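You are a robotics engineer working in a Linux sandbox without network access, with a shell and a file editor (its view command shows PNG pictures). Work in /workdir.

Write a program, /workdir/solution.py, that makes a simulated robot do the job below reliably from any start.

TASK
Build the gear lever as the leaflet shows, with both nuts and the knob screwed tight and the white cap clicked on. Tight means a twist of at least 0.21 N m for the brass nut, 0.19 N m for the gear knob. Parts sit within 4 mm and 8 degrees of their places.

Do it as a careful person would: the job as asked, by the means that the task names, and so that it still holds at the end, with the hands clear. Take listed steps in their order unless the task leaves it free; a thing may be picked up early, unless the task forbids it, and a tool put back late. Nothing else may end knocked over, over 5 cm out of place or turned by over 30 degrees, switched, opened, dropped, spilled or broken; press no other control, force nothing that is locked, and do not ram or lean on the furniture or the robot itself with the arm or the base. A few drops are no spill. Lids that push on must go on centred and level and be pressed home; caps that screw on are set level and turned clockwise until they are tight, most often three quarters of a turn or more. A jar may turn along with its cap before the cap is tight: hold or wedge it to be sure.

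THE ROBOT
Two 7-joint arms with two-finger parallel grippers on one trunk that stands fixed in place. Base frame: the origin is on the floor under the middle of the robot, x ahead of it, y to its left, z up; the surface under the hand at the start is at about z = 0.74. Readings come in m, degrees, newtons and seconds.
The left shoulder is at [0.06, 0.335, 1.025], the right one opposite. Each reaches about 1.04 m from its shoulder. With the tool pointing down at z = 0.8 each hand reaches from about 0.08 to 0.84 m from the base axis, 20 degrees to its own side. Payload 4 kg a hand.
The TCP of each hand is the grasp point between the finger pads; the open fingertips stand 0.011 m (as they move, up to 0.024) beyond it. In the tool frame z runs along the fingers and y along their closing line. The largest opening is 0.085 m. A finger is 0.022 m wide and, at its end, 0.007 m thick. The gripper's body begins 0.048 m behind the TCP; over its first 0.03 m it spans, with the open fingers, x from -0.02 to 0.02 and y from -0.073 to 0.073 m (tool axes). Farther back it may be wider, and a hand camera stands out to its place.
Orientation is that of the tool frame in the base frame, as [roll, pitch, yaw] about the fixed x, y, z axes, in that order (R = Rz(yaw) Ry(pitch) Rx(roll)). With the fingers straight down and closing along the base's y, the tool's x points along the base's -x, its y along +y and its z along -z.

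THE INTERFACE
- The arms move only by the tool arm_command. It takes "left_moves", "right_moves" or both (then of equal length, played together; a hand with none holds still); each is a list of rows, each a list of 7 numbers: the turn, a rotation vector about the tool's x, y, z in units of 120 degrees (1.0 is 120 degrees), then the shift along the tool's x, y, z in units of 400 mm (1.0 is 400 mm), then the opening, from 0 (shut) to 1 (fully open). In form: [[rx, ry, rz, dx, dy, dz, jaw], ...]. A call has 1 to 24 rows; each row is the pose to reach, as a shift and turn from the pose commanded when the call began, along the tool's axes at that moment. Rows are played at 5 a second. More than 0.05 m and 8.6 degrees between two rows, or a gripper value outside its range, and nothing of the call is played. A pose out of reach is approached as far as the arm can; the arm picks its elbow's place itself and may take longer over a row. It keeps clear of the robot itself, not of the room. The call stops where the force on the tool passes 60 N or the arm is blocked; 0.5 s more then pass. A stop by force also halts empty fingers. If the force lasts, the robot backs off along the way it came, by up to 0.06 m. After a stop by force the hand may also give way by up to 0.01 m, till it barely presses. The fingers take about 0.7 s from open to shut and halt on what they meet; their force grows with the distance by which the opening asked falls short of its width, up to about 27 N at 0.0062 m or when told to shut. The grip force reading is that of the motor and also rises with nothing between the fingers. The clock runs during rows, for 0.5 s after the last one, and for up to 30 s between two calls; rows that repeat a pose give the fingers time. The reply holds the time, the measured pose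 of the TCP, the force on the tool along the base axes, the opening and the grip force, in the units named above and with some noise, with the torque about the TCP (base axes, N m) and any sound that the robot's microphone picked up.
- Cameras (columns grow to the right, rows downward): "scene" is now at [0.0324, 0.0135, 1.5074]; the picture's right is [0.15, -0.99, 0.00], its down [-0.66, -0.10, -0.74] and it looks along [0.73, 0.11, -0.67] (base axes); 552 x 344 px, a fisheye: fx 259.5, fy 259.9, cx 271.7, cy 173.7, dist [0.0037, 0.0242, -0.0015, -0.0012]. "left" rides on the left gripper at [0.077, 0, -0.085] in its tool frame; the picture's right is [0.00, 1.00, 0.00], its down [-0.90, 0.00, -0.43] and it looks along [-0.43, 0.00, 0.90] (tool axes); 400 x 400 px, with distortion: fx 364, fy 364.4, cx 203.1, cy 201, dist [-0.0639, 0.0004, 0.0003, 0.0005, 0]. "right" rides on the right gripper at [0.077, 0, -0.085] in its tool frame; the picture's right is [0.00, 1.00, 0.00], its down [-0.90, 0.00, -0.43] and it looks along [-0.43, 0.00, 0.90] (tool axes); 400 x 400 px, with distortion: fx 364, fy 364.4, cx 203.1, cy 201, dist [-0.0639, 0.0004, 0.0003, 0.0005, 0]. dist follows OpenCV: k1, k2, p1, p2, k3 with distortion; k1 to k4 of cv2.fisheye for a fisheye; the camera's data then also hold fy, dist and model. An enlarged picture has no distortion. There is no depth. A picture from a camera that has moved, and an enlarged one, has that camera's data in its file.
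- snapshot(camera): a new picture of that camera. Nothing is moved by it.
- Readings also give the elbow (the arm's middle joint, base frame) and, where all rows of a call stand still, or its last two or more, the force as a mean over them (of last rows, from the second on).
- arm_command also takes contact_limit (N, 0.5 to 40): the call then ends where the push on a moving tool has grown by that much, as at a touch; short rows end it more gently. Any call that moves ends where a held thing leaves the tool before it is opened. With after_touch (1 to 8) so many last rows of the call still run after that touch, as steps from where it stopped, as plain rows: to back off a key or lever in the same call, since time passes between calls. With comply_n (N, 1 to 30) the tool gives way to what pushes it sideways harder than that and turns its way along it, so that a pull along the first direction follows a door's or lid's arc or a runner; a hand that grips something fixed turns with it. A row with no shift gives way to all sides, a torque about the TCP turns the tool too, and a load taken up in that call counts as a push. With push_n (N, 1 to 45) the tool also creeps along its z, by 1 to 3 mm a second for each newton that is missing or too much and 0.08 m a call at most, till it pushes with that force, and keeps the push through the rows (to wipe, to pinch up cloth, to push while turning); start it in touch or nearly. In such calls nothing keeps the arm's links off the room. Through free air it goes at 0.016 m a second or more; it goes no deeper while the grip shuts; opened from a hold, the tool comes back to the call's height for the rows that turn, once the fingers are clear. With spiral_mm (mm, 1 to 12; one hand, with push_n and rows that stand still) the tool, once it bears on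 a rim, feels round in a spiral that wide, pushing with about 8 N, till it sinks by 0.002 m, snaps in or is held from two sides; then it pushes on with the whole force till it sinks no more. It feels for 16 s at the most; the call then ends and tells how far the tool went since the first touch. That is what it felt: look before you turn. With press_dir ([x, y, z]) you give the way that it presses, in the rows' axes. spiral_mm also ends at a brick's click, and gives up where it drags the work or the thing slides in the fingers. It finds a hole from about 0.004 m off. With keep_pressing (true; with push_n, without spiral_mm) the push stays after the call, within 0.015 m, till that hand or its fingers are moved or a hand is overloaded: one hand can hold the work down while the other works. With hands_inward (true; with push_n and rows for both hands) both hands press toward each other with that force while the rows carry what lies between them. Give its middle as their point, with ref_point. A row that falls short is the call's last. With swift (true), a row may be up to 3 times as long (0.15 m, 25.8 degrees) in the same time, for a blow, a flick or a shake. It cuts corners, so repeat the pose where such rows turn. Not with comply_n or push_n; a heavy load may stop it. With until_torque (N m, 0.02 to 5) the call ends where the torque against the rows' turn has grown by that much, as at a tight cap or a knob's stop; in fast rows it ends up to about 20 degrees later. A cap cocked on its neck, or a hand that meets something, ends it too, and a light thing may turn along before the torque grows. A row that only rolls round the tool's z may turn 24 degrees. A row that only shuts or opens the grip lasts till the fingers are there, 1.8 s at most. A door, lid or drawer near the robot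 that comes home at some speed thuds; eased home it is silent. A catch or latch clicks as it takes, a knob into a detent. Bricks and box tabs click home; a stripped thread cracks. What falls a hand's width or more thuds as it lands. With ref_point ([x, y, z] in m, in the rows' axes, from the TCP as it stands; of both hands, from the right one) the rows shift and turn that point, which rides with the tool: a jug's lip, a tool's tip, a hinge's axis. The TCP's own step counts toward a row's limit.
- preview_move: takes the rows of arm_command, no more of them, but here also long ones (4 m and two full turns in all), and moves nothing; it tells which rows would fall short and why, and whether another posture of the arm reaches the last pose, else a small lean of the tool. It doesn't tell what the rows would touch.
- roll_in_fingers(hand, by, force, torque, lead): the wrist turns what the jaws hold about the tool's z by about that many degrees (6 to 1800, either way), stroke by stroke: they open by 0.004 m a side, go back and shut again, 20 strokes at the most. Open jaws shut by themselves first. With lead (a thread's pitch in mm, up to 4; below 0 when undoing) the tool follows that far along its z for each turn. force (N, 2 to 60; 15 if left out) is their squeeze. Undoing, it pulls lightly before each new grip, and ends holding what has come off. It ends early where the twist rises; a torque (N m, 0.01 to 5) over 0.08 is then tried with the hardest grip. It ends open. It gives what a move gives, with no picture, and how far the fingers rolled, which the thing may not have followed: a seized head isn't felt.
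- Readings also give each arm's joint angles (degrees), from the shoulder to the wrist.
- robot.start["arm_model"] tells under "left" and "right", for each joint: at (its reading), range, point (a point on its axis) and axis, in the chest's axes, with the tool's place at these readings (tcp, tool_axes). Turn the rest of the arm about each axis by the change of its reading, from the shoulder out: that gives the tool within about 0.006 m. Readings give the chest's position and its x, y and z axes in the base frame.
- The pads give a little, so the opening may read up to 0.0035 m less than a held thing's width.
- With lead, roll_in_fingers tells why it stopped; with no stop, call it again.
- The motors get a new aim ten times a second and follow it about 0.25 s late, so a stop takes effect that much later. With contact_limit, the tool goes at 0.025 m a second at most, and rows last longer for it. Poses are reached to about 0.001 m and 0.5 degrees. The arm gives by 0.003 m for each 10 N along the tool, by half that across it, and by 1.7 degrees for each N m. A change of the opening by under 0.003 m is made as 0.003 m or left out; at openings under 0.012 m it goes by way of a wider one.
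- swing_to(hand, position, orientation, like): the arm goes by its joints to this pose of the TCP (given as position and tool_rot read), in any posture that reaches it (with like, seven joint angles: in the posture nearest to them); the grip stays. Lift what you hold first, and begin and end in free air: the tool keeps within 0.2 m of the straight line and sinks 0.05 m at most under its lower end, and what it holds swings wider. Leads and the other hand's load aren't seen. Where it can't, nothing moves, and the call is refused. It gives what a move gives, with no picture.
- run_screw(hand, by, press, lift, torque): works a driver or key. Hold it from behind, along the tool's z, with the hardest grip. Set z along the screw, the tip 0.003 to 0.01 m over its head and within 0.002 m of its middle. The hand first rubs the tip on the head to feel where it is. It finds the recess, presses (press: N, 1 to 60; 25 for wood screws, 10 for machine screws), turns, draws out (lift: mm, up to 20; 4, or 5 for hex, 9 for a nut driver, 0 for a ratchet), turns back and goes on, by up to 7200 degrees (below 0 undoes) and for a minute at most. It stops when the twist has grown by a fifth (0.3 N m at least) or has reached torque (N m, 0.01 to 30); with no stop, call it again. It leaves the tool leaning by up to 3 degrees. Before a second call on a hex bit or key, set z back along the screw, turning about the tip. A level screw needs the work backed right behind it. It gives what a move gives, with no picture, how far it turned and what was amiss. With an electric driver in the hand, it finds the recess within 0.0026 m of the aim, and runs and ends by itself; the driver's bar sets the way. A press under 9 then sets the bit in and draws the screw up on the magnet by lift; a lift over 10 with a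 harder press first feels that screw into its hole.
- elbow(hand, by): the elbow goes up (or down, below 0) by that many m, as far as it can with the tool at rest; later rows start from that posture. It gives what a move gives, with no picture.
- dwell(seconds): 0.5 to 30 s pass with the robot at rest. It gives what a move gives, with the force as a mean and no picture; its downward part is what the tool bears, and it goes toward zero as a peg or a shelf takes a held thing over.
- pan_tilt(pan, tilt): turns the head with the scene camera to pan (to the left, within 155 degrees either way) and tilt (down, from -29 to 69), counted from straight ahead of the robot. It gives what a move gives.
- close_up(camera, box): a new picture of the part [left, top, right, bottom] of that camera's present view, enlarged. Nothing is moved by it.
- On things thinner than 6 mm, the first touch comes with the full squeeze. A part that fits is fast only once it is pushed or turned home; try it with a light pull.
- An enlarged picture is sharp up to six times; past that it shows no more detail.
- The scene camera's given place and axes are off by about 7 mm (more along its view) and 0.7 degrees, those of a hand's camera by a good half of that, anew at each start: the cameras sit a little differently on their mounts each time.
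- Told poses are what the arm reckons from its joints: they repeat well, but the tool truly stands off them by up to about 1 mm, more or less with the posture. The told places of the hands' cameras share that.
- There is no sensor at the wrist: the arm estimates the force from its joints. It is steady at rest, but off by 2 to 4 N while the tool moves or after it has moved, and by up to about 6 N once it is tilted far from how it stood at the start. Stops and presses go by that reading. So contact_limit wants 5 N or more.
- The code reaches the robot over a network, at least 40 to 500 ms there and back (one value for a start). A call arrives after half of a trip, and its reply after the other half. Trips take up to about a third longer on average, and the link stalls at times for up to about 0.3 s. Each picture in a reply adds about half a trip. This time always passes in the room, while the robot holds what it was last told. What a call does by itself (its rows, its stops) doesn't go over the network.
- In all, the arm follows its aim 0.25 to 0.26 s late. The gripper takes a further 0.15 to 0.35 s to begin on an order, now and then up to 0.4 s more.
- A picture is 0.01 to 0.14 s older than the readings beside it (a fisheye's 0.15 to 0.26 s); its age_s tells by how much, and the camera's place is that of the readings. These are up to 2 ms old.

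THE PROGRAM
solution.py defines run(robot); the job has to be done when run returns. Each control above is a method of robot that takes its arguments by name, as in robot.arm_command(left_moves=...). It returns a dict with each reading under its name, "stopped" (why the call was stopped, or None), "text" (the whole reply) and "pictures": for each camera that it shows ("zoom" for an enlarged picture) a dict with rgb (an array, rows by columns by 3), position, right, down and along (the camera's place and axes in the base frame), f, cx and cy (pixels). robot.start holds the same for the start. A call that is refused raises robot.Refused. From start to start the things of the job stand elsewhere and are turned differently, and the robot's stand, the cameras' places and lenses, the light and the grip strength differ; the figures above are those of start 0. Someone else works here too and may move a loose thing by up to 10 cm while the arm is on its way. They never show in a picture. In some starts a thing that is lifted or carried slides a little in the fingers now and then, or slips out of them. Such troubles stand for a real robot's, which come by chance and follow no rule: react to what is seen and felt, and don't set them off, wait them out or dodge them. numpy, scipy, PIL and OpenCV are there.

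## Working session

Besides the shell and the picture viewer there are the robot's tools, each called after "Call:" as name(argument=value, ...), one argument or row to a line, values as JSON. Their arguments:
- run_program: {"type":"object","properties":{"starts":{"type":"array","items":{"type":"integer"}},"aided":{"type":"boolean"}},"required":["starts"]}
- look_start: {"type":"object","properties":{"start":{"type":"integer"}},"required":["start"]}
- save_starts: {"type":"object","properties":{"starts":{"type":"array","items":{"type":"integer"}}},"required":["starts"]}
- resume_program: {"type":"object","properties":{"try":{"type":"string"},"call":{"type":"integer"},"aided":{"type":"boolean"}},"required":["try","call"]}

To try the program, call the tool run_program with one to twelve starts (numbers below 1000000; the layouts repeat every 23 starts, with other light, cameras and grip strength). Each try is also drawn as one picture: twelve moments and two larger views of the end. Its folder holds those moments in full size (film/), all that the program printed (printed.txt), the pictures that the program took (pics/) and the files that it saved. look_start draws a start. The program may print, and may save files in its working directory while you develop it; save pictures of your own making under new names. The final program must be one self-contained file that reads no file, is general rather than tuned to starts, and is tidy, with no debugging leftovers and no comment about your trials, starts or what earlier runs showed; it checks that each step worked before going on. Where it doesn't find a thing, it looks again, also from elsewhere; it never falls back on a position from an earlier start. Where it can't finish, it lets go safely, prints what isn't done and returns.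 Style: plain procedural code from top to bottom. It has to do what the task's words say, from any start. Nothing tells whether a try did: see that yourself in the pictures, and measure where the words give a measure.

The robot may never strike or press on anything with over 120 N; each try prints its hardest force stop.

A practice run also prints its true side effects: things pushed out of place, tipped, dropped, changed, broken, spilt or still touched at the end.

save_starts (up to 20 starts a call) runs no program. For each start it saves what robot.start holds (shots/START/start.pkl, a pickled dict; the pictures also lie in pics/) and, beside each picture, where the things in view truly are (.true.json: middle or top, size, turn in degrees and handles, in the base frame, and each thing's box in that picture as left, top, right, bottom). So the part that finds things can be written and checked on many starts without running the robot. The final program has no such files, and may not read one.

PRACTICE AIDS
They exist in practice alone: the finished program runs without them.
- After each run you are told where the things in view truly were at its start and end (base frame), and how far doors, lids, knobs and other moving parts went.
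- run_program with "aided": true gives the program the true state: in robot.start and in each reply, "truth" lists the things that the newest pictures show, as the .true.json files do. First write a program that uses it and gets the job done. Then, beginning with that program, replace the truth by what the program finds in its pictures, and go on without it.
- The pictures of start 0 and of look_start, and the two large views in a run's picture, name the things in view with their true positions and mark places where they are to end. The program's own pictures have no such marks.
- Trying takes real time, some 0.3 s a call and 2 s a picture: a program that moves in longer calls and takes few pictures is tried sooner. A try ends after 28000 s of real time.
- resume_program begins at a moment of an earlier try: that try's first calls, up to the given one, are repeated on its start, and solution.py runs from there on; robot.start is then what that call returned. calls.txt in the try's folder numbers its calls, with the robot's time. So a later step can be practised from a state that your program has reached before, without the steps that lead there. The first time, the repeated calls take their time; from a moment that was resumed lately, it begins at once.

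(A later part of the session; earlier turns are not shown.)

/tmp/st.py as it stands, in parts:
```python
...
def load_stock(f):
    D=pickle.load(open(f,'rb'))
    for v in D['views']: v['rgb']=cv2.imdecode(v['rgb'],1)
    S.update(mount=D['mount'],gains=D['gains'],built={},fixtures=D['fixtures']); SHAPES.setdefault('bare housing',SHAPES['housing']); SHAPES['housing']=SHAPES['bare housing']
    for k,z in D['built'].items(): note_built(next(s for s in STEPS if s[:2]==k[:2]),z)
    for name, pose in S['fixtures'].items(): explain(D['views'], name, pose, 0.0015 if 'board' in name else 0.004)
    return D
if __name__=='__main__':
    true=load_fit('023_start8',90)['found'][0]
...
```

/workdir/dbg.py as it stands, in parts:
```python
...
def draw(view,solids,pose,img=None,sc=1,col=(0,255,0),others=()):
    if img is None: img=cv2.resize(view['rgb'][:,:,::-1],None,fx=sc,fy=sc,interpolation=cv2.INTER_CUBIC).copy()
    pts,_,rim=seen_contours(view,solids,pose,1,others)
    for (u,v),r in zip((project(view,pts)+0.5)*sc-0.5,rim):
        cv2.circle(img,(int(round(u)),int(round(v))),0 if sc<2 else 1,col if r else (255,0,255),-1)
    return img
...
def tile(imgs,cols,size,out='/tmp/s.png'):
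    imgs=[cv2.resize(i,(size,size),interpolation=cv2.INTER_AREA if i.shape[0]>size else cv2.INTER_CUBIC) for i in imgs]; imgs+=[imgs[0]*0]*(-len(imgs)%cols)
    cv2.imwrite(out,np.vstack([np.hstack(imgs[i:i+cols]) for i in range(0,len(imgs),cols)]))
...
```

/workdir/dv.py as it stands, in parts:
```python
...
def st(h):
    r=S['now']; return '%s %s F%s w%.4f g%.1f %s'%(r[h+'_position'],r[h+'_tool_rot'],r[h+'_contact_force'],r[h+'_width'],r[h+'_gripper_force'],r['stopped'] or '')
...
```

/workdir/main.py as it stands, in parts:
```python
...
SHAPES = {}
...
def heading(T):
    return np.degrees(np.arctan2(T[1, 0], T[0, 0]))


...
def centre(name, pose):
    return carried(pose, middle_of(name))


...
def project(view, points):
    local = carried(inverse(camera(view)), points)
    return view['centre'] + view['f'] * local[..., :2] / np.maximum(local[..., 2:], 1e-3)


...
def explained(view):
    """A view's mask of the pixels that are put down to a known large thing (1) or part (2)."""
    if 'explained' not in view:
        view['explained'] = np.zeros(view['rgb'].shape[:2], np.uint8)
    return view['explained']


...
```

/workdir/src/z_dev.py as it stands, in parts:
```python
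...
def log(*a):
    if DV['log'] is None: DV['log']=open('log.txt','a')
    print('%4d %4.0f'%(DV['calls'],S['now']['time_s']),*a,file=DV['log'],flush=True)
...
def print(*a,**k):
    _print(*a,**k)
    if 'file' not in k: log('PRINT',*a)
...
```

Call:
run_program(
  starts=[24,25,26,29,30,31,32,33],
  aided=true,
)

```text
start 24: the program ran to its end; ended at 1264 s after 714 calls; force stops 0; side effects: none; picture: runs/025_start24/film.png
truly, at the start (base frame, m): lever housing middle [0.691, -0.127, 0.792], turned -31.0 degrees; gear lever middle [0.698, 0.216, 0.761], turned 125.0 degrees; cream ball seat middle [0.575, 0.017, 0.756], turned 20.0 degrees; blue ball seat middle [0.577, 0.146, 0.759], turned -101.0 degrees; rubber cushion middle [0.591, 0.22, 0.754], turned -101.0 degrees; cover plate middle [0.777, 0.159, 0.756], turned 97.0 degrees; cover spacer middle [0.623, 0.085, 0.768], turned 151.0 degrees; cover spacer middle [0.71, 0.02, 0.768], turned -102.0 degrees; lever boot middle [0.705, -0.335, 0.766], turned -102.0 degrees; reverse collar middle [0.634, -0.408, 0.758], turned 154.0 degrees; collar spring middle [0.731, -0.276, 0.759], turned -155.0 degrees; brass nut middle [0.57, -0.4, 0.757], turned -140.0 degrees; brass nut middle [0.765, -0.338, 0.757], turned -27.0 degrees; gear knob middle [0.854, -0.471, 0.76], turned 3.0 degrees; gate cap middle [0.698, -0.445, 0.755], turned -100.0 degrees; first yellow parts board middle [0.645, 0.133, 0.755], turned -101.0 degrees
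truly, at the end (base frame, m): lever housing middle [0.691, -0.127, 0.792], turned -31.0 degrees; gear lever middle [0.691, -0.127, 0.832], turned -31.0 degrees; cream ball seat middle [0.691, -0.127, 0.787], turned 64.0 degrees; blue ball seat middle [0.691, -0.127, 0.804], turned -118.0 degrees; rubber cushion middle [0.691, -0.127, 0.817], turned -121.0 degrees; cover plate middle [0.777, 0.159, 0.756], turned 97.0 degrees; cover spacer middle [0.737, -0.155, 0.803], turned 112.0 degrees; cover spacer middle [0.71, 0.02, 0.768], turned -102.0 degrees; lever boot middle [0.705, -0.335, 0.766], turned -102.0 degrees; reverse collar middle [0.634, -0.408, 0.758], turned 154.0 degrees; gear knob middle [0.854, -0.471, 0.76], turned 3.0 degrees; blue work t-shirt middle [0.704, 0.457, 0.788], its own corners (two of the hem, then the upper outer ends) [[0.72, 0.481, 0.811], [0.614, 0.431, 0.745], [0.69, 0.474, 0.745], [0.768, 0.339, 0.745]], the middle of its top edge [0.719, 0.411, 0.75], 13% lying open; second yellow parts board middle [0.662, -0.388, 0.751], turned -94.0 degrees; wash basket middle [0.698, 0.45, 0.76], turned -90.0 degrees
Trouble: the cream seat is not to be found.
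Trouble: the fingers missed the spacer.
Trouble: the fingers missed the spacer.
Trouble: the fingers missed the spacer.
Trouble: the fingers missed the spacer.
Trouble: the fingers missed the spacer.
Trouble: the fingers missed the spacer.
Trouble: the fingers missed the spacer.
Trouble: the fingers missed the spacer.
Trouble: the fingers missed the spacer.
Trouble: the fingers missed the spacer.
Given up, as it went wrong again and again. Not done: spacer, plate, nut, nut, boot, collar, spring, knob, cap.

start 25: the program ran to its end; ended at 2302 s after 1139 calls; force stops 0; side effects: none; picture: runs/025_start25/film.png
truly, at the start (base frame, m): lever housing middle [0.678, -0.061, 0.792], turned 175.0 degrees; gear lever middle [0.732, 0.174, 0.762], turned 158.0 degrees; cream ball seat middle [0.663, 0.123, 0.759], turned -94.0 degrees; blue ball seat middle [0.668, 0.198, 0.759], turned -94.0 degrees; rubber cushion middle [0.756, 0.286, 0.754], turned -150.0 degrees; cover plate middle [0.663, 0.278, 0.763], turned 169.0 degrees; cover spacer middle [0.774, 0.161, 0.768], turned -27.0 degrees; cover spacer middle [0.796, 0.103, 0.768], turned -175.0 degrees; lever boot middle [0.83, -0.367, 0.764], turned 47.0 degrees; reverse collar middle [0.741, -0.349, 0.758], turned -161.0 degrees; collar spring middle [0.665, -0.286, 0.759], turned 12.0 degrees; brass nut middle [0.637, -0.243, 0.757], turned 33.0 degrees; brass nut middle [0.633, -0.345, 0.757], turned -90.0 degrees; gear knob middle [0.784, -0.24, 0.77], turned 151.0 degrees; first yellow parts board middle [0.738, 0.194, 0.755], turned -94.0 degrees
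truly, at the end (base frame, m): lever housing middle [0.678, -0.061, 0.792], turned 175.0 degrees; gear lever middle [0.678, -0.061, 0.832], turned 172.0 degrees; cream ball seat middle [0.678, -0.061, 0.787], turned -121.0 degrees; blue ball seat middle [0.678, -0.061, 0.804], turned 142.0 degrees; rubber cushion middle [0.677, -0.061, 0.817], turned -173.0 degrees; cover plate middle [0.678, -0.061, 0.83], turned -6.0 degrees; cover spacer middle [0.732, -0.066, 0.803], turned -43.0 degrees; cover spacer middle [0.624, -0.056, 0.803], turned 167.0 degrees; lever boot middle [0.678, -0.061, 0.844], turned 121.0 degrees; reverse collar middle [0.678, -0.061, 0.868], turned -123.0 degrees; brass nut middle [0.624, -0.056, 0.835], turned -92.0 degrees; gear knob middle [0.678, -0.061, 0.915], turned -176.0 degrees; gate cap middle [0.739, -0.411, 0.755], turned -52.0 degrees; second yellow parts board middle [0.708, -0.355, 0.751], turned -90.0 degrees; folded work t-shirt middle [0.754, -0.639, 0.749], turned -91.0 degrees; folded work t-shirt middle [0.737, -0.644, 0.769], turned -89.0 degrees
Trouble: the left hand was stopped: stopped in row 23 (left hand): the held thing left the tool; the commanded pose is now the measured one.
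Trouble: the right hand was stopped: stopped in row 5 (right hand): the held thing left the tool; the commanded pose is now the measured one.

start 26: the program ran to its end; ended at 2304 s after 1117 calls; force stops 0; side effects: none; picture: runs/025_start26/film.png
truly, at the start (base frame, m): lever housing middle [0.645, 0.041, 0.792], turned -159.0 degrees; gear lever middle [0.74, 0.369, 0.826], turned -85.0 degrees; cream ball seat middle [0.665, 0.381, 0.759], turned 74.0 degrees; blue ball seat middle [0.665, 0.174, 0.759], turned 28.0 degrees; rubber cushion middle [0.596, 0.351, 0.754], turned -85.0 degrees; cover plate middle [0.745, 0.271, 0.765], turned -4.0 degrees; cover spacer middle [0.652, 0.252, 0.768], turned 175.0 degrees; lever boot middle [0.577, -0.235, 0.766], turned 47.0 degrees; reverse collar middle [0.603, -0.32, 0.758], turned -125.0 degrees; collar spring middle [0.752, -0.325, 0.759], turned -3.0 degrees; brass nut middle [0.606, -0.12, 0.754], turned 0.0 degrees; brass nut middle [0.782, -0.222, 0.752], turned -29.0 degrees; gear knob middle [0.761, -0.099, 0.76], turned -85.0 degrees; gate cap middle [0.768, -0.281, 0.755], turned -141.0 degrees; second yellow parts board middle [0.658, -0.255, 0.751], turned -90.0 degrees; first yellow parts board middle [0.672, 0.283, 0.755], turned -85.0 degrees
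truly, at the end (base frame, m): lever housing middle [0.645, 0.041, 0.792], turned -159.0 degrees; gear lever middle [0.646, 0.041, 0.832], turned -159.0 degrees; cream ball seat middle [0.645, 0.041, 0.787], turned 58.0 degrees; blue ball seat middle [0.646, 0.041, 0.804], turned 12.0 degrees; rubber cushion middle [0.645, 0.041, 0.817], turned -62.0 degrees; cover plate middle [0.645, 0.04, 0.83], turned 40.0 degrees; cover spacer middle [0.595, 0.022, 0.803], turned 148.0 degrees; lever boot middle [0.577, -0.235, 0.766], turned 47.0 degrees; reverse collar middle [0.603, -0.32, 0.758], turned -125.0 degrees; gear knob middle [0.761, -0.099, 0.76], turned -85.0 degrees; gate cap middle [0.768, -0.281, 0.755], turned -141.0 degrees; blue work t-shirt middle [0.704, 0.607, 0.788], its own corners (two of the hem, then the upper outer ends) [[0.72, 0.631, 0.811], [0.614, 0.581, 0.745], [0.69, 0.624, 0.745], [0.768, 0.49, 0.745]], the middle of its top edge [0.719, 0.562, 0.75], 13% lying open; second yellow parts board middle [0.658, -0.255, 0.751], turned -90.0 degrees; folded work t-shirt middle [0.687, -0.544, 0.769], turned -89.0 degrees; folded work t-shirt middle [0.704, -0.539, 0.749], turned -91.0 degrees; first yellow parts board middle [0.672, 0.283, 0.755], turned -85.0 degrees
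Trouble: the left hand was stopped: stopped in row 8 (left hand): the held thing left the tool; the commanded pose is now the measured one.
Trouble: the cream seat is not to be found.
Trouble: the plate does not show in its place.
Trouble: the housing was not where it had been.
Trouble: the plate is not to be found.
Trouble: the plate is not to be found.
Trouble: the plate is not to be found.
Trouble: the housing was not where it had been.
Trouble: the plate is not to be found.
Trouble: the housing was not where it had been.

start 29: the program ran to its end; ended at 1536 s after 920 calls; force stops 0; side effects: none; picture: runs/025_start29/film.png
truly, at the start (base frame, m): lever housing middle [0.599, 0.049, 0.792], turned -12.0 degrees; gear lever middle [0.535, 0.375, 0.761], turned -114.0 degrees; cream ball seat middle [0.543, 0.207, 0.759], turned -90.0 degrees; blue ball seat middle [0.543, 0.282, 0.759], turned -90.0 degrees; rubber cushion middle [0.617, 0.166, 0.754], turned -76.0 degrees; cover plate middle [0.719, 0.292, 0.763], turned 78.0 degrees; cover spacer middle [0.595, 0.252, 0.768], turned 179.0 degrees; cover spacer middle [0.621, 0.372, 0.768], turned -92.0 degrees; lever boot middle [0.69, -0.135, 0.766], turned 42.0 degrees; reverse collar middle [0.598, -0.142, 0.758], turned 81.0 degrees; collar spring middle [0.712, -0.327, 0.759], turned -125.0 degrees; brass nut middle [0.537, -0.174, 0.757], turned -89.0 degrees; brass nut middle [0.561, -0.303, 0.757], turned -119.0 degrees; gear knob middle [0.68, -0.266, 0.77], turned 35.0 degrees; gate cap middle [0.621, -0.332, 0.755], turned -89.0 degrees; second yellow parts board middle [0.614, -0.252, 0.751], turned -89.0 degrees
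truly, at the end (base frame, m): lever housing middle [0.599, 0.048, 0.792], turned -12.0 degrees; gear lever middle [0.599, 0.048, 0.832], turned -14.0 degrees; cream ball seat middle [0.599, 0.048, 0.787], turned -90.0 degrees; blue ball seat middle [0.599, 0.049, 0.804], turned -105.0 degrees; rubber cushion middle [0.599, 0.049, 0.817], turned -75.0 degrees; cover plate middle [0.599, 0.048, 0.83], turned -12.0 degrees; cover spacer middle [0.652, 0.038, 0.803], turned 74.0 degrees; cover spacer middle [0.547, 0.059, 0.803], turned -128.0 degrees; lever boot middle [0.6, 0.048, 0.844], turned 54.0 degrees; reverse collar middle [0.6, 0.048, 0.868], turned 46.0 degrees; brass nut middle [0.546, 0.059, 0.835], turned -43.0 degrees; brass nut middle [0.652, 0.038, 0.835], turned -33.0 degrees; gear knob middle [0.599, 0.048, 0.915], turned 94.0 degrees; gate cap middle [0.6, 0.049, 0.935], turned 9.0 degrees; blue work t-shirt middle [0.654, 0.607, 0.788], its own corners (two of the hem, then the upper outer ends) [[0.67, 0.631, 0.811], [0.564, 0.581, 0.745], [0.64, 0.624, 0.745], [0.718, 0.489, 0.745]], the middle of its top edge [0.669, 0.561, 0.75], 13% lying open; folded work t-shirt middle [0.637, -0.544, 0.769], turned -89.0 degrees
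The gear lever is built.

start 30: the program ran to its end; ended at 1584 s after 929 calls; force stops 0; side effects: none; picture: runs/025_start30/film.png
truly, at the start (base frame, m): lever housing middle [0.602, -0.124, 0.792], turned 103.0 degrees; gear lever middle [0.757, 0.282, 0.752], turned 31.0 degrees; cream ball seat middle [0.534, 0.061, 0.759], turned -92.0 degrees; blue ball seat middle [0.611, 0.229, 0.759], turned -16.0 degrees; rubber cushion middle [0.514, 0.233, 0.754], turned -77.0 degrees; cover plate middle [0.675, 0.094, 0.766], turned -92.0 degrees; cover spacer middle [0.622, 0.032, 0.768], turned -150.0 degrees; cover spacer middle [0.62, 0.094, 0.768], turned -144.0 degrees; lever boot middle [0.583, -0.29, 0.766], turned 85.0 degrees; reverse collar middle [0.581, -0.433, 0.758], turned -87.0 degrees; collar spring middle [0.691, -0.436, 0.759], turned -175.0 degrees; brass nut middle [0.704, -0.288, 0.757], turned -126.0 degrees; brass nut middle [0.54, -0.35, 0.757], turned 101.0 degrees; gear knob middle [0.686, -0.365, 0.77], turned -90.0 degrees; gate cap middle [0.643, -0.464, 0.755], turned -57.0 degrees; first yellow parts board middle [0.606, 0.134, 0.755], turned -92.0 degrees
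truly, at the end (base frame, m): lever housing middle [0.601, -0.125, 0.792], turned 102.0 degrees; gear lever middle [0.601, -0.125, 0.832], turned -79.0 degrees; cream ball seat middle [0.601, -0.125, 0.787], turned -129.0 degrees; blue ball seat middle [0.601, -0.125, 0.804], turned -48.0 degrees; rubber cushion middle [0.601, -0.125, 0.817], turned 147.0 degrees; cover plate middle [0.602, -0.125, 0.83], turned -78.0 degrees; cover spacer middle [0.59, -0.072, 0.803], turned -171.0 degrees; cover spacer middle [0.612, -0.178, 0.803], turned -87.0 degrees; lever boot middle [0.602, -0.125, 0.844], turned 114.0 degrees; reverse collar middle [0.602, -0.125, 0.868], turned -37.0 degrees; brass nut middle [0.59, -0.072, 0.835], turned -128.0 degrees; brass nut middle [0.612, -0.178, 0.835], turned 126.0 degrees; gear knob middle [0.601, -0.125, 0.915], turned -51.0 degrees; gate cap middle [0.602, -0.125, 0.935], turned -8.0 degrees; blue work t-shirt middle [0.653, 0.459, 0.788], its own corners (two of the hem, then the upper outer ends) [[0.67, 0.483, 0.81], [0.564, 0.432, 0.745], [0.64, 0.475, 0.745], [0.718, 0.341, 0.745]], the middle of its top edge [0.669, 0.413, 0.75], 13% lying open; second yellow parts board middle [0.608, -0.405, 0.751], turned -90.0 degrees
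Trouble: the cream seat is no longer where it was.
Trouble: the lever is no longer where it was.
The gear lever is built.

start 31: the program ran to its end; ended at 2087 s after 1240 calls; force stops 0; side effects: none; picture: runs/025_start31/film.png
truly, at the start (base frame, m): lever housing middle [0.644, 0.043, 0.792], turned -17.0 degrees; gear lever middle [0.697, 0.275, 0.764], turned 172.0 degrees; cream ball seat middle [0.573, 0.207, 0.759], turned -94.0 degrees; blue ball seat middle [0.578, 0.282, 0.759], turned -94.0 degrees; rubber cushion middle [0.664, 0.33, 0.754], turned 93.0 degrees; cover plate middle [0.708, 0.174, 0.762], turned 179.0 degrees; cover spacer middle [0.621, 0.328, 0.768], turned 81.0 degrees; cover spacer middle [0.637, 0.425, 0.748], turned 177.0 degrees; lever boot middle [0.616, -0.235, 0.766], turned -167.0 degrees; reverse collar middle [0.736, -0.15, 0.758], turned 89.0 degrees; collar spring middle [0.583, -0.33, 0.759], turned -90.0 degrees; brass nut middle [0.678, -0.125, 0.752], turned 93.0 degrees; brass nut middle [0.657, -0.332, 0.757], turned 176.0 degrees; gear knob middle [0.696, -0.258, 0.77], turned -45.0 degrees; gate cap middle [0.758, -0.328, 0.755], turned -92.0 degrees; first yellow parts board middle [0.648, 0.277, 0.755], turned -94.0 degrees
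truly, at the end (base frame, m): lever housing middle [0.644, 0.043, 0.792], turned -18.0 degrees; gear lever middle [0.644, 0.043, 0.832], turned -20.0 degrees; cream ball seat middle [0.644, 0.043, 0.787], turned -113.0 degrees; blue ball seat middle [0.644, 0.043, 0.804], turned -97.0 degrees; rubber cushion middle [0.644, 0.043, 0.817], turned 68.0 degrees; cover plate middle [0.644, 0.043, 0.83], turned 162.0 degrees; cover spacer middle [0.695, 0.027, 0.803], turned 65.0 degrees; cover spacer middle [0.592, 0.059, 0.803], turned 78.0 degrees; lever boot middle [0.644, 0.043, 0.844], turned -143.0 degrees; reverse collar middle [0.644, 0.043, 0.868], turned 133.0 degrees; brass nut middle [0.592, 0.059, 0.835], turned 8.0 degrees; gear knob middle [0.644, 0.043, 0.915], turned 11.0 degrees; gate cap middle [0.644, 0.043, 0.935], turned -60.0 degrees; blue work t-shirt middle [0.704, 0.607, 0.788], its own corners (two of the hem, then the upper outer ends) [[0.72, 0.631, 0.811], [0.614, 0.581, 0.745], [0.69, 0.624, 0.745], [0.768, 0.489, 0.745]], the middle of its top edge [0.719, 0.561, 0.75], 13% lying open; second yellow parts board middle [0.658, -0.255, 0.751], turned -90.0 degrees; folded work t-shirt middle [0.687, -0.544, 0.769], turned -89.0 degrees
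Trouble: the lever is no longer where it was.
Trouble: the left hand was stopped: stopped in row 11 (left hand): the held thing left the tool; the commanded pose is now the measured one.
Trouble: the right hand was stopped: stopped in row 4 (right hand): the held thing left the tool; the commanded pose is now the measured one.
Trouble: the cap is not to be found.
The gear lever is built.

start 32: the program ran to its end; ended at 1915 s after 1016 calls; force stops 0; side effects: none; picture: runs/025_start32/film.png
truly, at the start (base frame, m): lever housing middle [0.642, -0.086, 0.792], turned -90.0 degrees; gear lever middle [0.679, 0.096, 0.756], turned -7.0 degrees; cream ball seat middle [0.588, 0.12, 0.759], turned -90.0 degrees; blue ball seat middle [0.588, 0.195, 0.759], turned -90.0 degrees; rubber cushion middle [0.644, 0.255, 0.754], turned -91.0 degrees; cover plate middle [0.727, 0.122, 0.766], turned -89.0 degrees; cover spacer middle [0.802, 0.085, 0.748], turned 91.0 degrees; cover spacer middle [0.615, 0.048, 0.748], turned -179.0 degrees; lever boot middle [0.639, -0.222, 0.763], turned -160.0 degrees; reverse collar middle [0.766, -0.411, 0.758], turned -170.0 degrees; collar spring middle [0.566, -0.394, 0.759], turned 143.0 degrees; brass nut middle [0.582, -0.312, 0.757], turned -31.0 degrees; brass nut middle [0.634, -0.373, 0.757], turned -78.0 degrees; gear knob middle [0.75, -0.261, 0.77], turned 102.0 degrees; gate cap middle [0.694, -0.407, 0.755], turned -153.0 degrees; first yellow parts board middle [0.658, 0.195, 0.755], turned -90.0 degrees
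truly, at the end (base frame, m): lever housing middle [0.641, -0.086, 0.792], turned -91.0 degrees; gear lever middle [0.642, -0.086, 0.832], turned -92.0 degrees; cream ball seat middle [0.642, -0.086, 0.787], turned -110.0 degrees; blue ball seat middle [0.641, -0.086, 0.804], turned 3.0 degrees; rubber cushion middle [0.641, -0.086, 0.817], turned -65.0 degrees; cover plate middle [0.642, -0.086, 0.83], turned -90.0 degrees; cover spacer middle [0.641, -0.14, 0.803], turned 48.0 degrees; cover spacer middle [0.642, -0.032, 0.803], turned 79.0 degrees; lever boot middle [0.642, -0.086, 0.844], turned 170.0 degrees; reverse collar middle [0.642, -0.086, 0.868], turned -133.0 degrees; brass nut middle [0.642, -0.032, 0.835], turned -36.0 degrees; gear knob middle [0.642, -0.086, 0.915], turned 159.0 degrees; gate cap middle [0.643, -0.086, 0.934], turned -99.0 degrees; second yellow parts board middle [0.658, -0.355, 0.751], turned -90.0 degrees; blue work t-shirt middle [0.704, 0.507, 0.788], its own corners (two of the hem, then the upper outer ends) [[0.72, 0.531, 0.811], [0.614, 0.481, 0.745], [0.69, 0.524, 0.745], [0.768, 0.39, 0.745]], the middle of its top edge [0.719, 0.462, 0.75], 13% lying open; wash basket middle [0.698, 0.5, 0.76], turned -90.0 degrees
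Trouble: the boot does not show in its place.
Trouble: the fingers missed the cap.
The gear lever is built.

start 33: the program ran to its end; ended at 1841 s after 934 calls; force stops 0; side effects: none; picture: runs/025_start33/film.png
truly, at the start (base frame, m): lever housing middle [0.609, -0.025, 0.792], turned -168.0 degrees; gear lever middle [0.606, 0.209, 0.762], turned 29.0 degrees; cream ball seat middle [0.536, 0.164, 0.759], turned -90.0 degrees; blue ball seat middle [0.727, 0.325, 0.756], turned -95.0 degrees; rubber cushion middle [0.538, 0.287, 0.754], turned 10.0 degrees; cover plate middle [0.676, 0.202, 0.766], turned -90.0 degrees; cover spacer middle [0.624, 0.257, 0.768], turned 59.0 degrees; cover spacer middle [0.732, 0.175, 0.758], turned -104.0 degrees; lever boot middle [0.619, -0.198, 0.766], turned -89.0 degrees; reverse collar middle [0.555, -0.178, 0.758], turned -76.0 degrees; collar spring middle [0.671, -0.211, 0.759], turned 101.0 degrees; brass nut middle [0.611, -0.337, 0.757], turned -57.0 degrees; brass nut middle [0.525, -0.298, 0.757], turned -28.0 degrees; gear knob middle [0.801, -0.2, 0.76], turned 112.0 degrees; gate cap middle [0.698, -0.304, 0.755], turned -28.0 degrees; second yellow parts board middle [0.616, -0.273, 0.751], turned -89.0 degrees
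truly, at the end (base frame, m): lever housing middle [0.608, -0.025, 0.792], turned -168.0 degrees; gear lever middle [0.608, -0.025, 0.832], turned -170.0 degrees; cream ball seat middle [0.608, -0.025, 0.787], turned -114.0 degrees; blue ball seat middle [0.608, -0.024, 0.804], turned -82.0 degrees; rubber cushion middle [0.608, -0.024, 0.817], turned -52.0 degrees; cover plate middle [0.608, -0.025, 0.83], turned 12.0 degrees; cover spacer middle [0.556, -0.036, 0.803], turned 35.0 degrees; cover spacer middle [0.661, -0.013, 0.803], turned -115.0 degrees; lever boot middle [0.608, -0.024, 0.844], turned -41.0 degrees; reverse collar middle [0.609, -0.024, 0.868], turned -20.0 degrees; brass nut middle [0.555, -0.036, 0.835], turned 53.0 degrees; gear knob middle [0.608, -0.024, 0.915], turned -86.0 degrees; gate cap middle [0.609, -0.024, 0.935], turned 15.0 degrees; blue work t-shirt middle [0.654, 0.557, 0.788], its own corners (two of the hem, then the upper outer ends) [[0.67, 0.581, 0.811], [0.564, 0.531, 0.745], [0.64, 0.574, 0.745], [0.718, 0.439, 0.745]], the middle of its top edge [0.669, 0.511, 0.75], 13% lying open; second yellow parts board middle [0.616, -0.273, 0.751], turned -88.0 degrees; wash basket middle [0.648, 0.55, 0.76], turned -90.0 degrees
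The gear lever is built.
```

```bash
cd /workdir; cat > lg.sh <<'EOF'
#!/bin/bash
# lg.sh RUN STEP : the log of one step
sed -n "/STEP $2 /,/STEP $(($2+1)) /p" runs/$1/log.txt | grep -v " elbow " | awk '!(/measure_grip/ && last==$1) {print} {last=/measure_grip/?$1:-1}' | cut -c1-${4:-190} | head -${3:-60}
EOF
chmod +x lg.sh; ./lg.sh 025_start24 5 28; ./lg.sh 025_start24 0 30; ./lg.sh 025_start26 6 50
```

```text
 408  701 STEP 5 spacer cpu 397
 415  713   fit69 refind spacer 0.20 3 views at [240 -625 755] moved [-19 -12 -3] err[-496.6 -469.5 -48.1] tilt 22.5/0
 421  727   fit70 refind spacer 0.19 6 views at [239 -631 755] moved [-1 -6 -0] err[-497.5 -476.0 -48.3] tilt 9.6/0
 421  727  search
 464  758 stock ['housing', 'second board', 'first board', 'tray', 'leaflet', 'shirts'] [('collar', '[635 -408 760]'), ('plate', '[776 159 757]'), ('boot', '[706 -335 767]'), ('knob', '[856 
 471  802   fit71 refind spacer 0.40 3 views at [833 -335 754] moved [-3 11 9] err[95.5 -180.1 -49.0] tilt 87.2/0
 482  831   fit72 refind spacer 0.34 6 views at [839 -335 752] moved [6 -0 -2] err[102.0 -180.4 -51.2] tilt 86.3/0
 482  831  take right spacer slant 90 lean 15 tip 24.3 clearance 7
 484  841   fit73 take spacer 0.35 moved [0.2 0.1 0.0] [-0.   0.2 -0.7] err[-171.3 89.9 89.9] tilt 86.3/0
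 489  847   feel short 0.0 dz 0.7
 492  850 PRINT Trouble: the fingers missed the spacer.
 498  858   fit74 refind spacer 0.24 3 views at [859 -329 759] moved [20 6 7] err[122.1 -174.0 -44.2] tilt 24.1/0
 504  870   fit75 refind spacer 0.33 6 views at [864 -346 749] moved [5 -17 -10] err[127.3 -190.9 -53.9] tilt 88.5/0
 504  870  take right spacer slant 105 lean 20 tip 24.3 clearance 5
 508  881   fit76 take spacer 0.41 moved [1.3 0.1 -0.3] [ 0. -0.  0.] err[-171.4 100.2 125.0] tilt 91.4/0
 513  887     arm_command right {'contact_limit': 10} stopped in row 4 (right hand): the force on the tool changed by as much as was asked; the commanded pose now lies on the row's line, as 
 513  887   feel short 27.3 dz 26.6
 515  889 PRINT Trouble: the fingers missed the spacer.
 521  897   fit77 refind spacer 0.39 3 views at [865 -337 747] moved [1 9 -2] err[128.2 -181.9 -56.0] tilt 89.6/0
 529  911   fit78 refind spacer 0.34 6 views at [865 -346 749] moved [-0 -9 2] err[128.2 -190.9 -54.2] tilt 89.6/0
 529  911  take right spacer slant 90 lean 30 tip 12.7 clearance 2
 531  920   fit79 take spacer 0.29 moved [1.4 -0.1 -0.0] [ 0.   0.1 -0.1] err[-195.9 75.5 105.6] tilt 89.6/0
 536  926     arm_command right {'contact_limit': 10} stopped in row 6 (right hand): the force on the tool changed by as much as was asked; the commanded pose now lies on the row's line, as 
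 536  926   feel short 16.3 dz 14.3
 538  928 PRINT Trouble: the fingers missed the spacer.
 544  934   fit80 refind spacer 0.36 3 views at [865 -337 747] moved [0 9 -2] err[128.4 -181.9 -56.3] tilt 88.3/0
 550  944   fit81 refind spacer 0.34 6 views at [864 -336 749] moved [-1 1 2] err[127.5 -181.4 -53.9] tilt 89.5/0
 550  944  take right spacer slant 90 lean 15 tip 6.7 clearance 5
  65   83 STEP 0 cream seat cpu 152
  73  128   fit1 refind cream seat 0.36 3 views at [832 -315 764] moved [0 17 8] err[257.1 -332.5 8.4] tilt 99.0/25
  84  156   fit2 refind cream seat 0.28 6 views at [830 -316 761] moved [-2 -0 -4] err[255.2 -333.0 4.7] tilt 106.9/25
  84  156  search
 126  189 stock ['housing', 'second board', 'first board', 'tray', 'leaflet', 'shirts'] [('collar', '[635 -408 760]'), ('lever', '[696 216 759]'), ('blue seat', '[576 147 760]'), ('plate', '
 135  236   fit3 refind cream seat 0.31 3 views at [849 -347 761] moved [17 -14 3] err[273.9 -363.5 4.7] tilt 91.9/25
 144  255   fit4 refind cream seat 0.28 6 views at [858 -348 765] moved [9 -1 4] err[282.8 -364.9 8.6] tilt 72.0/25
 151  274   fit5 refind cream seat 0.40 3 views at [833 -295 760] moved [2 7 1] err[258.1 -311.8 3.8] tilt 100.2/25
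 160  300   fit6 refind cream seat 0.31 6 views at [833 -294 758] moved [0 1 -1] err[258.2 -310.8 2.4] tilt 100.9/25
 160  300 PRINT Trouble: the cream seat is not to be found.
 160  300  search
 208  345 stock ['housing', 'second board', 'first board', 'tray', 'shirts'] [('collar', '[635 -408 759]'), ('blue seat', '[577 146 761]'), ('lever', '[674 200 762]'), ('plate', '[566 -399 7
 218  397   fit7 refind cream seat 0.62 3 views at [573 16 757] moved [-2 -0 -1] err[-1.7 -0.6 0.6] tilt 25.5/25
 218  397  take right cream seat slant 0 lean 25 tip 6.5 clearance 9
 222  411   fit8 take cream seat 0.63 moved [-0.2 -2.5 0.1] [ 0.1 -0.1  0.1] err[0.5 -0.9 -0.9] tilt 25.6/25
 227  417   feel short 0.0 dz -0.6
 228  419   took cream seat w 39.7 39.4 [0.6, 0.7, 0.8]
 230  420   fit9 measure_grip cream seat 0.62 moved [0.2 -1.0 -0.0] [0. 0. 0.] err[0.1 -1.1 -1.2] tilt 25.3/25
 230  420  seating right 0.1
 233  425   fit12 measure_grip cream seat 0.54 moved [0.2 -0.2 -0.0] [0.  0.1 0. ] err[0.7 -1.4 -0.3] tilt 0.3/1
 234  425   fit15 find_housing housing 0.71 moved [0.3 0.2 -0.0] [ 0.  0. -0.] err[1.5 0.1] yaw 148.7/-31.0
 240  432   feel short 0.0 dz 1.7
 240  432   lowered True foot [-0.2 -0.0 0.7] [-0.6, 0.2, 2.9]
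 243  435   fit16 shows cream seat 0.58 moved [0.6 0.2 -1.4] [0.1 0.1 0. ] err[1.3 -1.2 -0.8] tilt 0.1/0
 243  435 STEP 1 lever cpu 374
 502 1002 STEP 6 plate cpu 455
 509 1017   fit96 refind plate 0.51 3 views at [744 272 765] moved [-0 1 0] err[-0.3 0.6 0.3] tilt 14.6/15
 509 1017  take left plate slant 0 lean 15 tip 9.5 clearance 9
 514 1029   fit97 take plate 0.61 moved [0.4 -0.5 0.1] [-0.8  1.3  0.1] err[-0.4 -0.3 -0.0] tilt 13.3/15
 519 1037   feel short 0.0 dz 0.0
 520 1039   took plate w 29.9 40.8 [1.0, -1.4, 1.0]
 523 1041   fit98 measure_grip plate 0.64 moved [-0.2 0.3 0.1] [-0.  -0.1  0.2] err[-0.4 0.0 -0.1] tilt 13.3/15
 523 1041  seating left 2.8
 526 1045   fit101 measure_grip plate 0.65 moved [-0.4 -0.9 -0.1] [ 0.1 -0.1  0. ] err[-1.6 -0.3 0.3] tilt 0.4/1
 527 1045   fit104 find_housing housing 0.54 moved [-0.1 0.3 -0.0] [-0.  0.  0.] err[-0.2 0.5] yaw 20.9/-159.0
 533 1055     arm_command left {'contact_limit': 10} stopped in row 1 (left hand): the held thing left the tool; the commanded pose is now the measured one [] [645.0 40.2 945.5] [0.5, -1.0, 
 533 1055   feel short 82.6 dz 82.6
 533 1055   lowered True foot [0.1 -0.3 89.3] [0.5, -1.0, 0.3]
 537 1058   fit105 shows plate 0.32 moved [0.6 0.4 0.7] [ 0.1 -0.3 -0.4] err[-0.8 -0.3 -0.1] tilt 0.3/0
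 545 1078   fit106 in_place housing 0.35 moved [-0.5 -0.1 0.2] [-0. -0.  0.] err[0.3 0.7] yaw 20.9/-159.0
 545 1078   fit107 shows plate 0.24 moved [0.5 -0.7 0.4] [-0.9  0.3  0.4] err[-1.1 0.2 -0.1] tilt 1.0/0
 545 1078 PRINT Trouble: the plate does not show in its place.
 545 1078  push_down
 547 1085   fit108 find_housing housing 0.30 moved [-0.4 0.7 -0.0] [-0.  0. -0.] err[-0.1 -0.1] yaw 20.9/-159.0
 547 1085  search
 588 1120 stock ['housing', 'second board', 'first board', 'tray', 'leaflet', 'shirts'] [('collar', '[604 -321 759]'), ('plate', '[767 -276 766]'), ('knob', '[763 -100 760]'), ('boot', '[578
 588 1120 PRINT Trouble: the housing was not where it had been.
 596 1172   fit109 in_place housing 0.35 moved [0.0 0.2 0.1] [-0.   0.  -0.1] err[0.5 0.6] yaw 20.9/-159.0
 596 1172   fit110 shows plate 0.23 moved [-0.4 0.6 0.2] [ 0.1 -0.6 -0.5] err[0.6 0.1 -1.2] tilt 0.8/0
 603 1190   fit111 refind plate 0.14 3 views at [771 -272 761] moved [4 4 -5] err[126.2 -312.1 -68.8] tilt 19.8/0
 603 1190  search
 647 1234 stock ['housing', 'second board', 'first board', 'tray', 'leaflet', 'shirts'] [('collar', '[604 -321 760]'), ('plate', '[605 -322 762]'), ('plate', '[576 -236 768]'), ('plate', '[6
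 655 1280   fit112 refind plate 0.12 3 views at [604 -322 760] moved [-1 -0 -2] err[-40.8 -361.5 -69.9] tilt 7.6/0
 663 1304   fit113 refind plate 0.15 3 views at [569 -253 758] moved [-6 -17 -10] err[-75.5 -292.8 -72.2] tilt 6.5/0
 673 1337   fit114 refind plate 0.12 6 views at [570 -246 757] moved [1 7 -1] err[-74.7 -286.0 -72.7] tilt 3.6/0
 682 1367   fit115 refind plate 0.11 3 views at [606 -321 758] moved [-0 2 -4] err[-38.8 -360.8 -71.5] tilt 0.0/0
 682 1367 PRINT Trouble: the plate is not to be found.
 682 1367  push_down
 685 1379   fit116 find_housing housing 0.30 moved [-0.7 0.6 0.0] [-0.  0.  0.] err[-0.1 -0.1] yaw 20.9/-159.0
 689 1385   work left sweep 0 lean 0 [ 26.9  53.6   2.7  36.8  -2.3  89.7 -31.2]
 690 1390   feel short 0.0 dz -0.8
 700 1412   fit117 in_place housing 0.33 moved [-1.0 0.5 0.2] [0. 0. 0.] err[0.3 0.9] yaw 20.9/-159.0
 700 1412   fit118 shows plate 0.23 moved [0.6 -0.7 0.1] [-0.6 -0.3 -0. ] err[-1.2 0.3 -0.3] tilt 0.6/0
 700 1412  search
 741 1450 stock ['housing', 'second board', 'first board', 'tray', 'leaflet', 'shirts'] [('collar', '[604 -322 759]'), ('plate', '[769 -281 760]'), ('plate', '[604 -322 764]'), ('plate', '[5
 748 1494   fit119 refind plate 0.14 3 views at [770 -271 763] moved [1 9 3] err[125.1 -311.5 -66.8] tilt 21.8/0
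 757 1518   fit120 refind plate 0.12 3 views at [603 -321 760] moved [-1 1 -3] err[-42.0 -361.1 -69.7] tilt 10.2/0
 765 1540   fit121 refind plate 0.15 3 views at [569 -234 776] moved [-9 0 2] err[-76.2 -274.3 -54.0] tilt 15.4/0
 773 1564   fit122 refind plate 0.12 6 views at [569 -235 776] moved [0 -1 -0] err[-76.1 -275.0 -54.4] tilt 14.1/0
 773 1564 PRINT Trouble: the plate is not to be found.
 782 1597   fit123 in_place housing 0.34 moved [0.2 -0.1 -0.0] [-0. -0. -0.] err[0.3 0.7] yaw 20.9/-159.0
 782 1597   fit124 shows plate 0.24 moved [0.5 -0.7 0.0] [-0.7 -0.   0.1] err[-1.1 0.2 -0.4] tilt 0.7/0
 782 1597  search
 829 1649 stock ['housing', 'second board', 'first board', 'tray', 'shirts'] [('collar', '[604 -321 760]'), ('plate', '[605 -322 761]'), ('plate', '[605 -322 762]'), ('plate', '[585 -237 759
 837 1697   fit125 refind plate 0.12 3 views at [605 -321 760] moved [-1 0 -1] err[-40.4 -361.4 -70.1] tilt 6.9/0
```

```bash
cd /workdir; cat /tmp/st.py | head -30; ls runs/025_start24/stock*; cat > /tmp/v1.py <<'EOF'
import sys; sys.path.insert(0,'/workdir')
exec(open('/tmp/st.py').read().split("if __name__")[0])
D=load_stock(sys.argv[1]); V=D['views']
imgs=[]
for i in eval(sys.argv[2]):
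    v=V[i]; img=v['rgb'][:,:,::-1].copy()
    m=explained(v); e=cv2.morphologyEx((m==1).astype(np.uint8),cv2.MORPH_GRADIENT,np.ones((2,2))); img[e>0]=(0,0,255)
    for n,p in D['parts']:
        draw(v,SHAPES[n],p,img); u=project(v,centre(n,p)); cv2.putText(img,n,(int(u[0]),int(u[1])),0,0.4,(0,255,255),1)
    imgs.append(img)
for n,p in D['fixtures'].items(): print(n,p[:3,3].round(3),round(heading(p)))
tile(imgs,2,640)
EOF
python3 /tmp/v1.py runs/025_start24/stock464.pkl "(2,4,5,6)"
```

```text
import sys; sys.path.insert(0,'/workdir')
from dbg import *
def load_stock(f):
    D=pickle.load(open(f,'rb'))
    for v in D['views']: v['rgb']=cv2.imdecode(v['rgb'],1)
    S.update(mount=D['mount'],gains=D['gains'],built={},fixtures=D['fixtures']); SHAPES.setdefault('bare housing',SHAPES['housing']); SHAPES['housing']=SHAPES['bare housing']
    for k,z in D['built'].items(): note_built(next(s for s in STEPS if s[:2]==k[:2]),z)
    for name, pose in S['fixtures'].items(): explain(D['views'], name, pose, 0.0015 if 'board' in name else 0.004)
    return D
if __name__=='__main__':
    true=load_fit('023_start8',90)['found'][0]
    I=[]
    for f in sorted(glob.glob('runs/023_start8/stock*.pkl')):
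        D=load_stock(f); V=D['views']
        sc,p=judged('spacer',true,V); print(f,'true judged %.2f'%sc,'colour %.2f'%colour_match('spacer',p,V),'sunk %.2f'%sunk('spacer',p,S['fixtures'].items()),[(n,(centre(n,p)*1000).round(),round(judged(n,p,V)[0],2)) for n,p in D['parts'] if n=='spacer'])
        for v in V[:3]:
            c=crop(v,centre('spacer',true),0.12,260); m=crop(dict(v,rgb=np.dstack([explained(v)]*3)),centre('spacer',true),0.12,260)['rgb']>0
            im=c['rgb'][:,:,::-1].copy(); im[...,2][m[...,0]]//=2; I.append(im)
    tile(I,5,260)
runs/025_start24/stock126.pkl
runs/025_start24/stock208.pkl
runs/025_start24/stock464.pkl
runs/025_start24/stock65.pkl
housing [ 0.692 -0.126  0.74 ] 149
second board [ 0.664 -0.388  0.74 ] -94
first board [0.645 0.134 0.74 ] -101
tray [0.697 0.45  0.74 ] -90
leaflet [ 0.832 -0.066  0.74 ] -91
shirts [ 0.68  -0.696  0.74 ] -91
```

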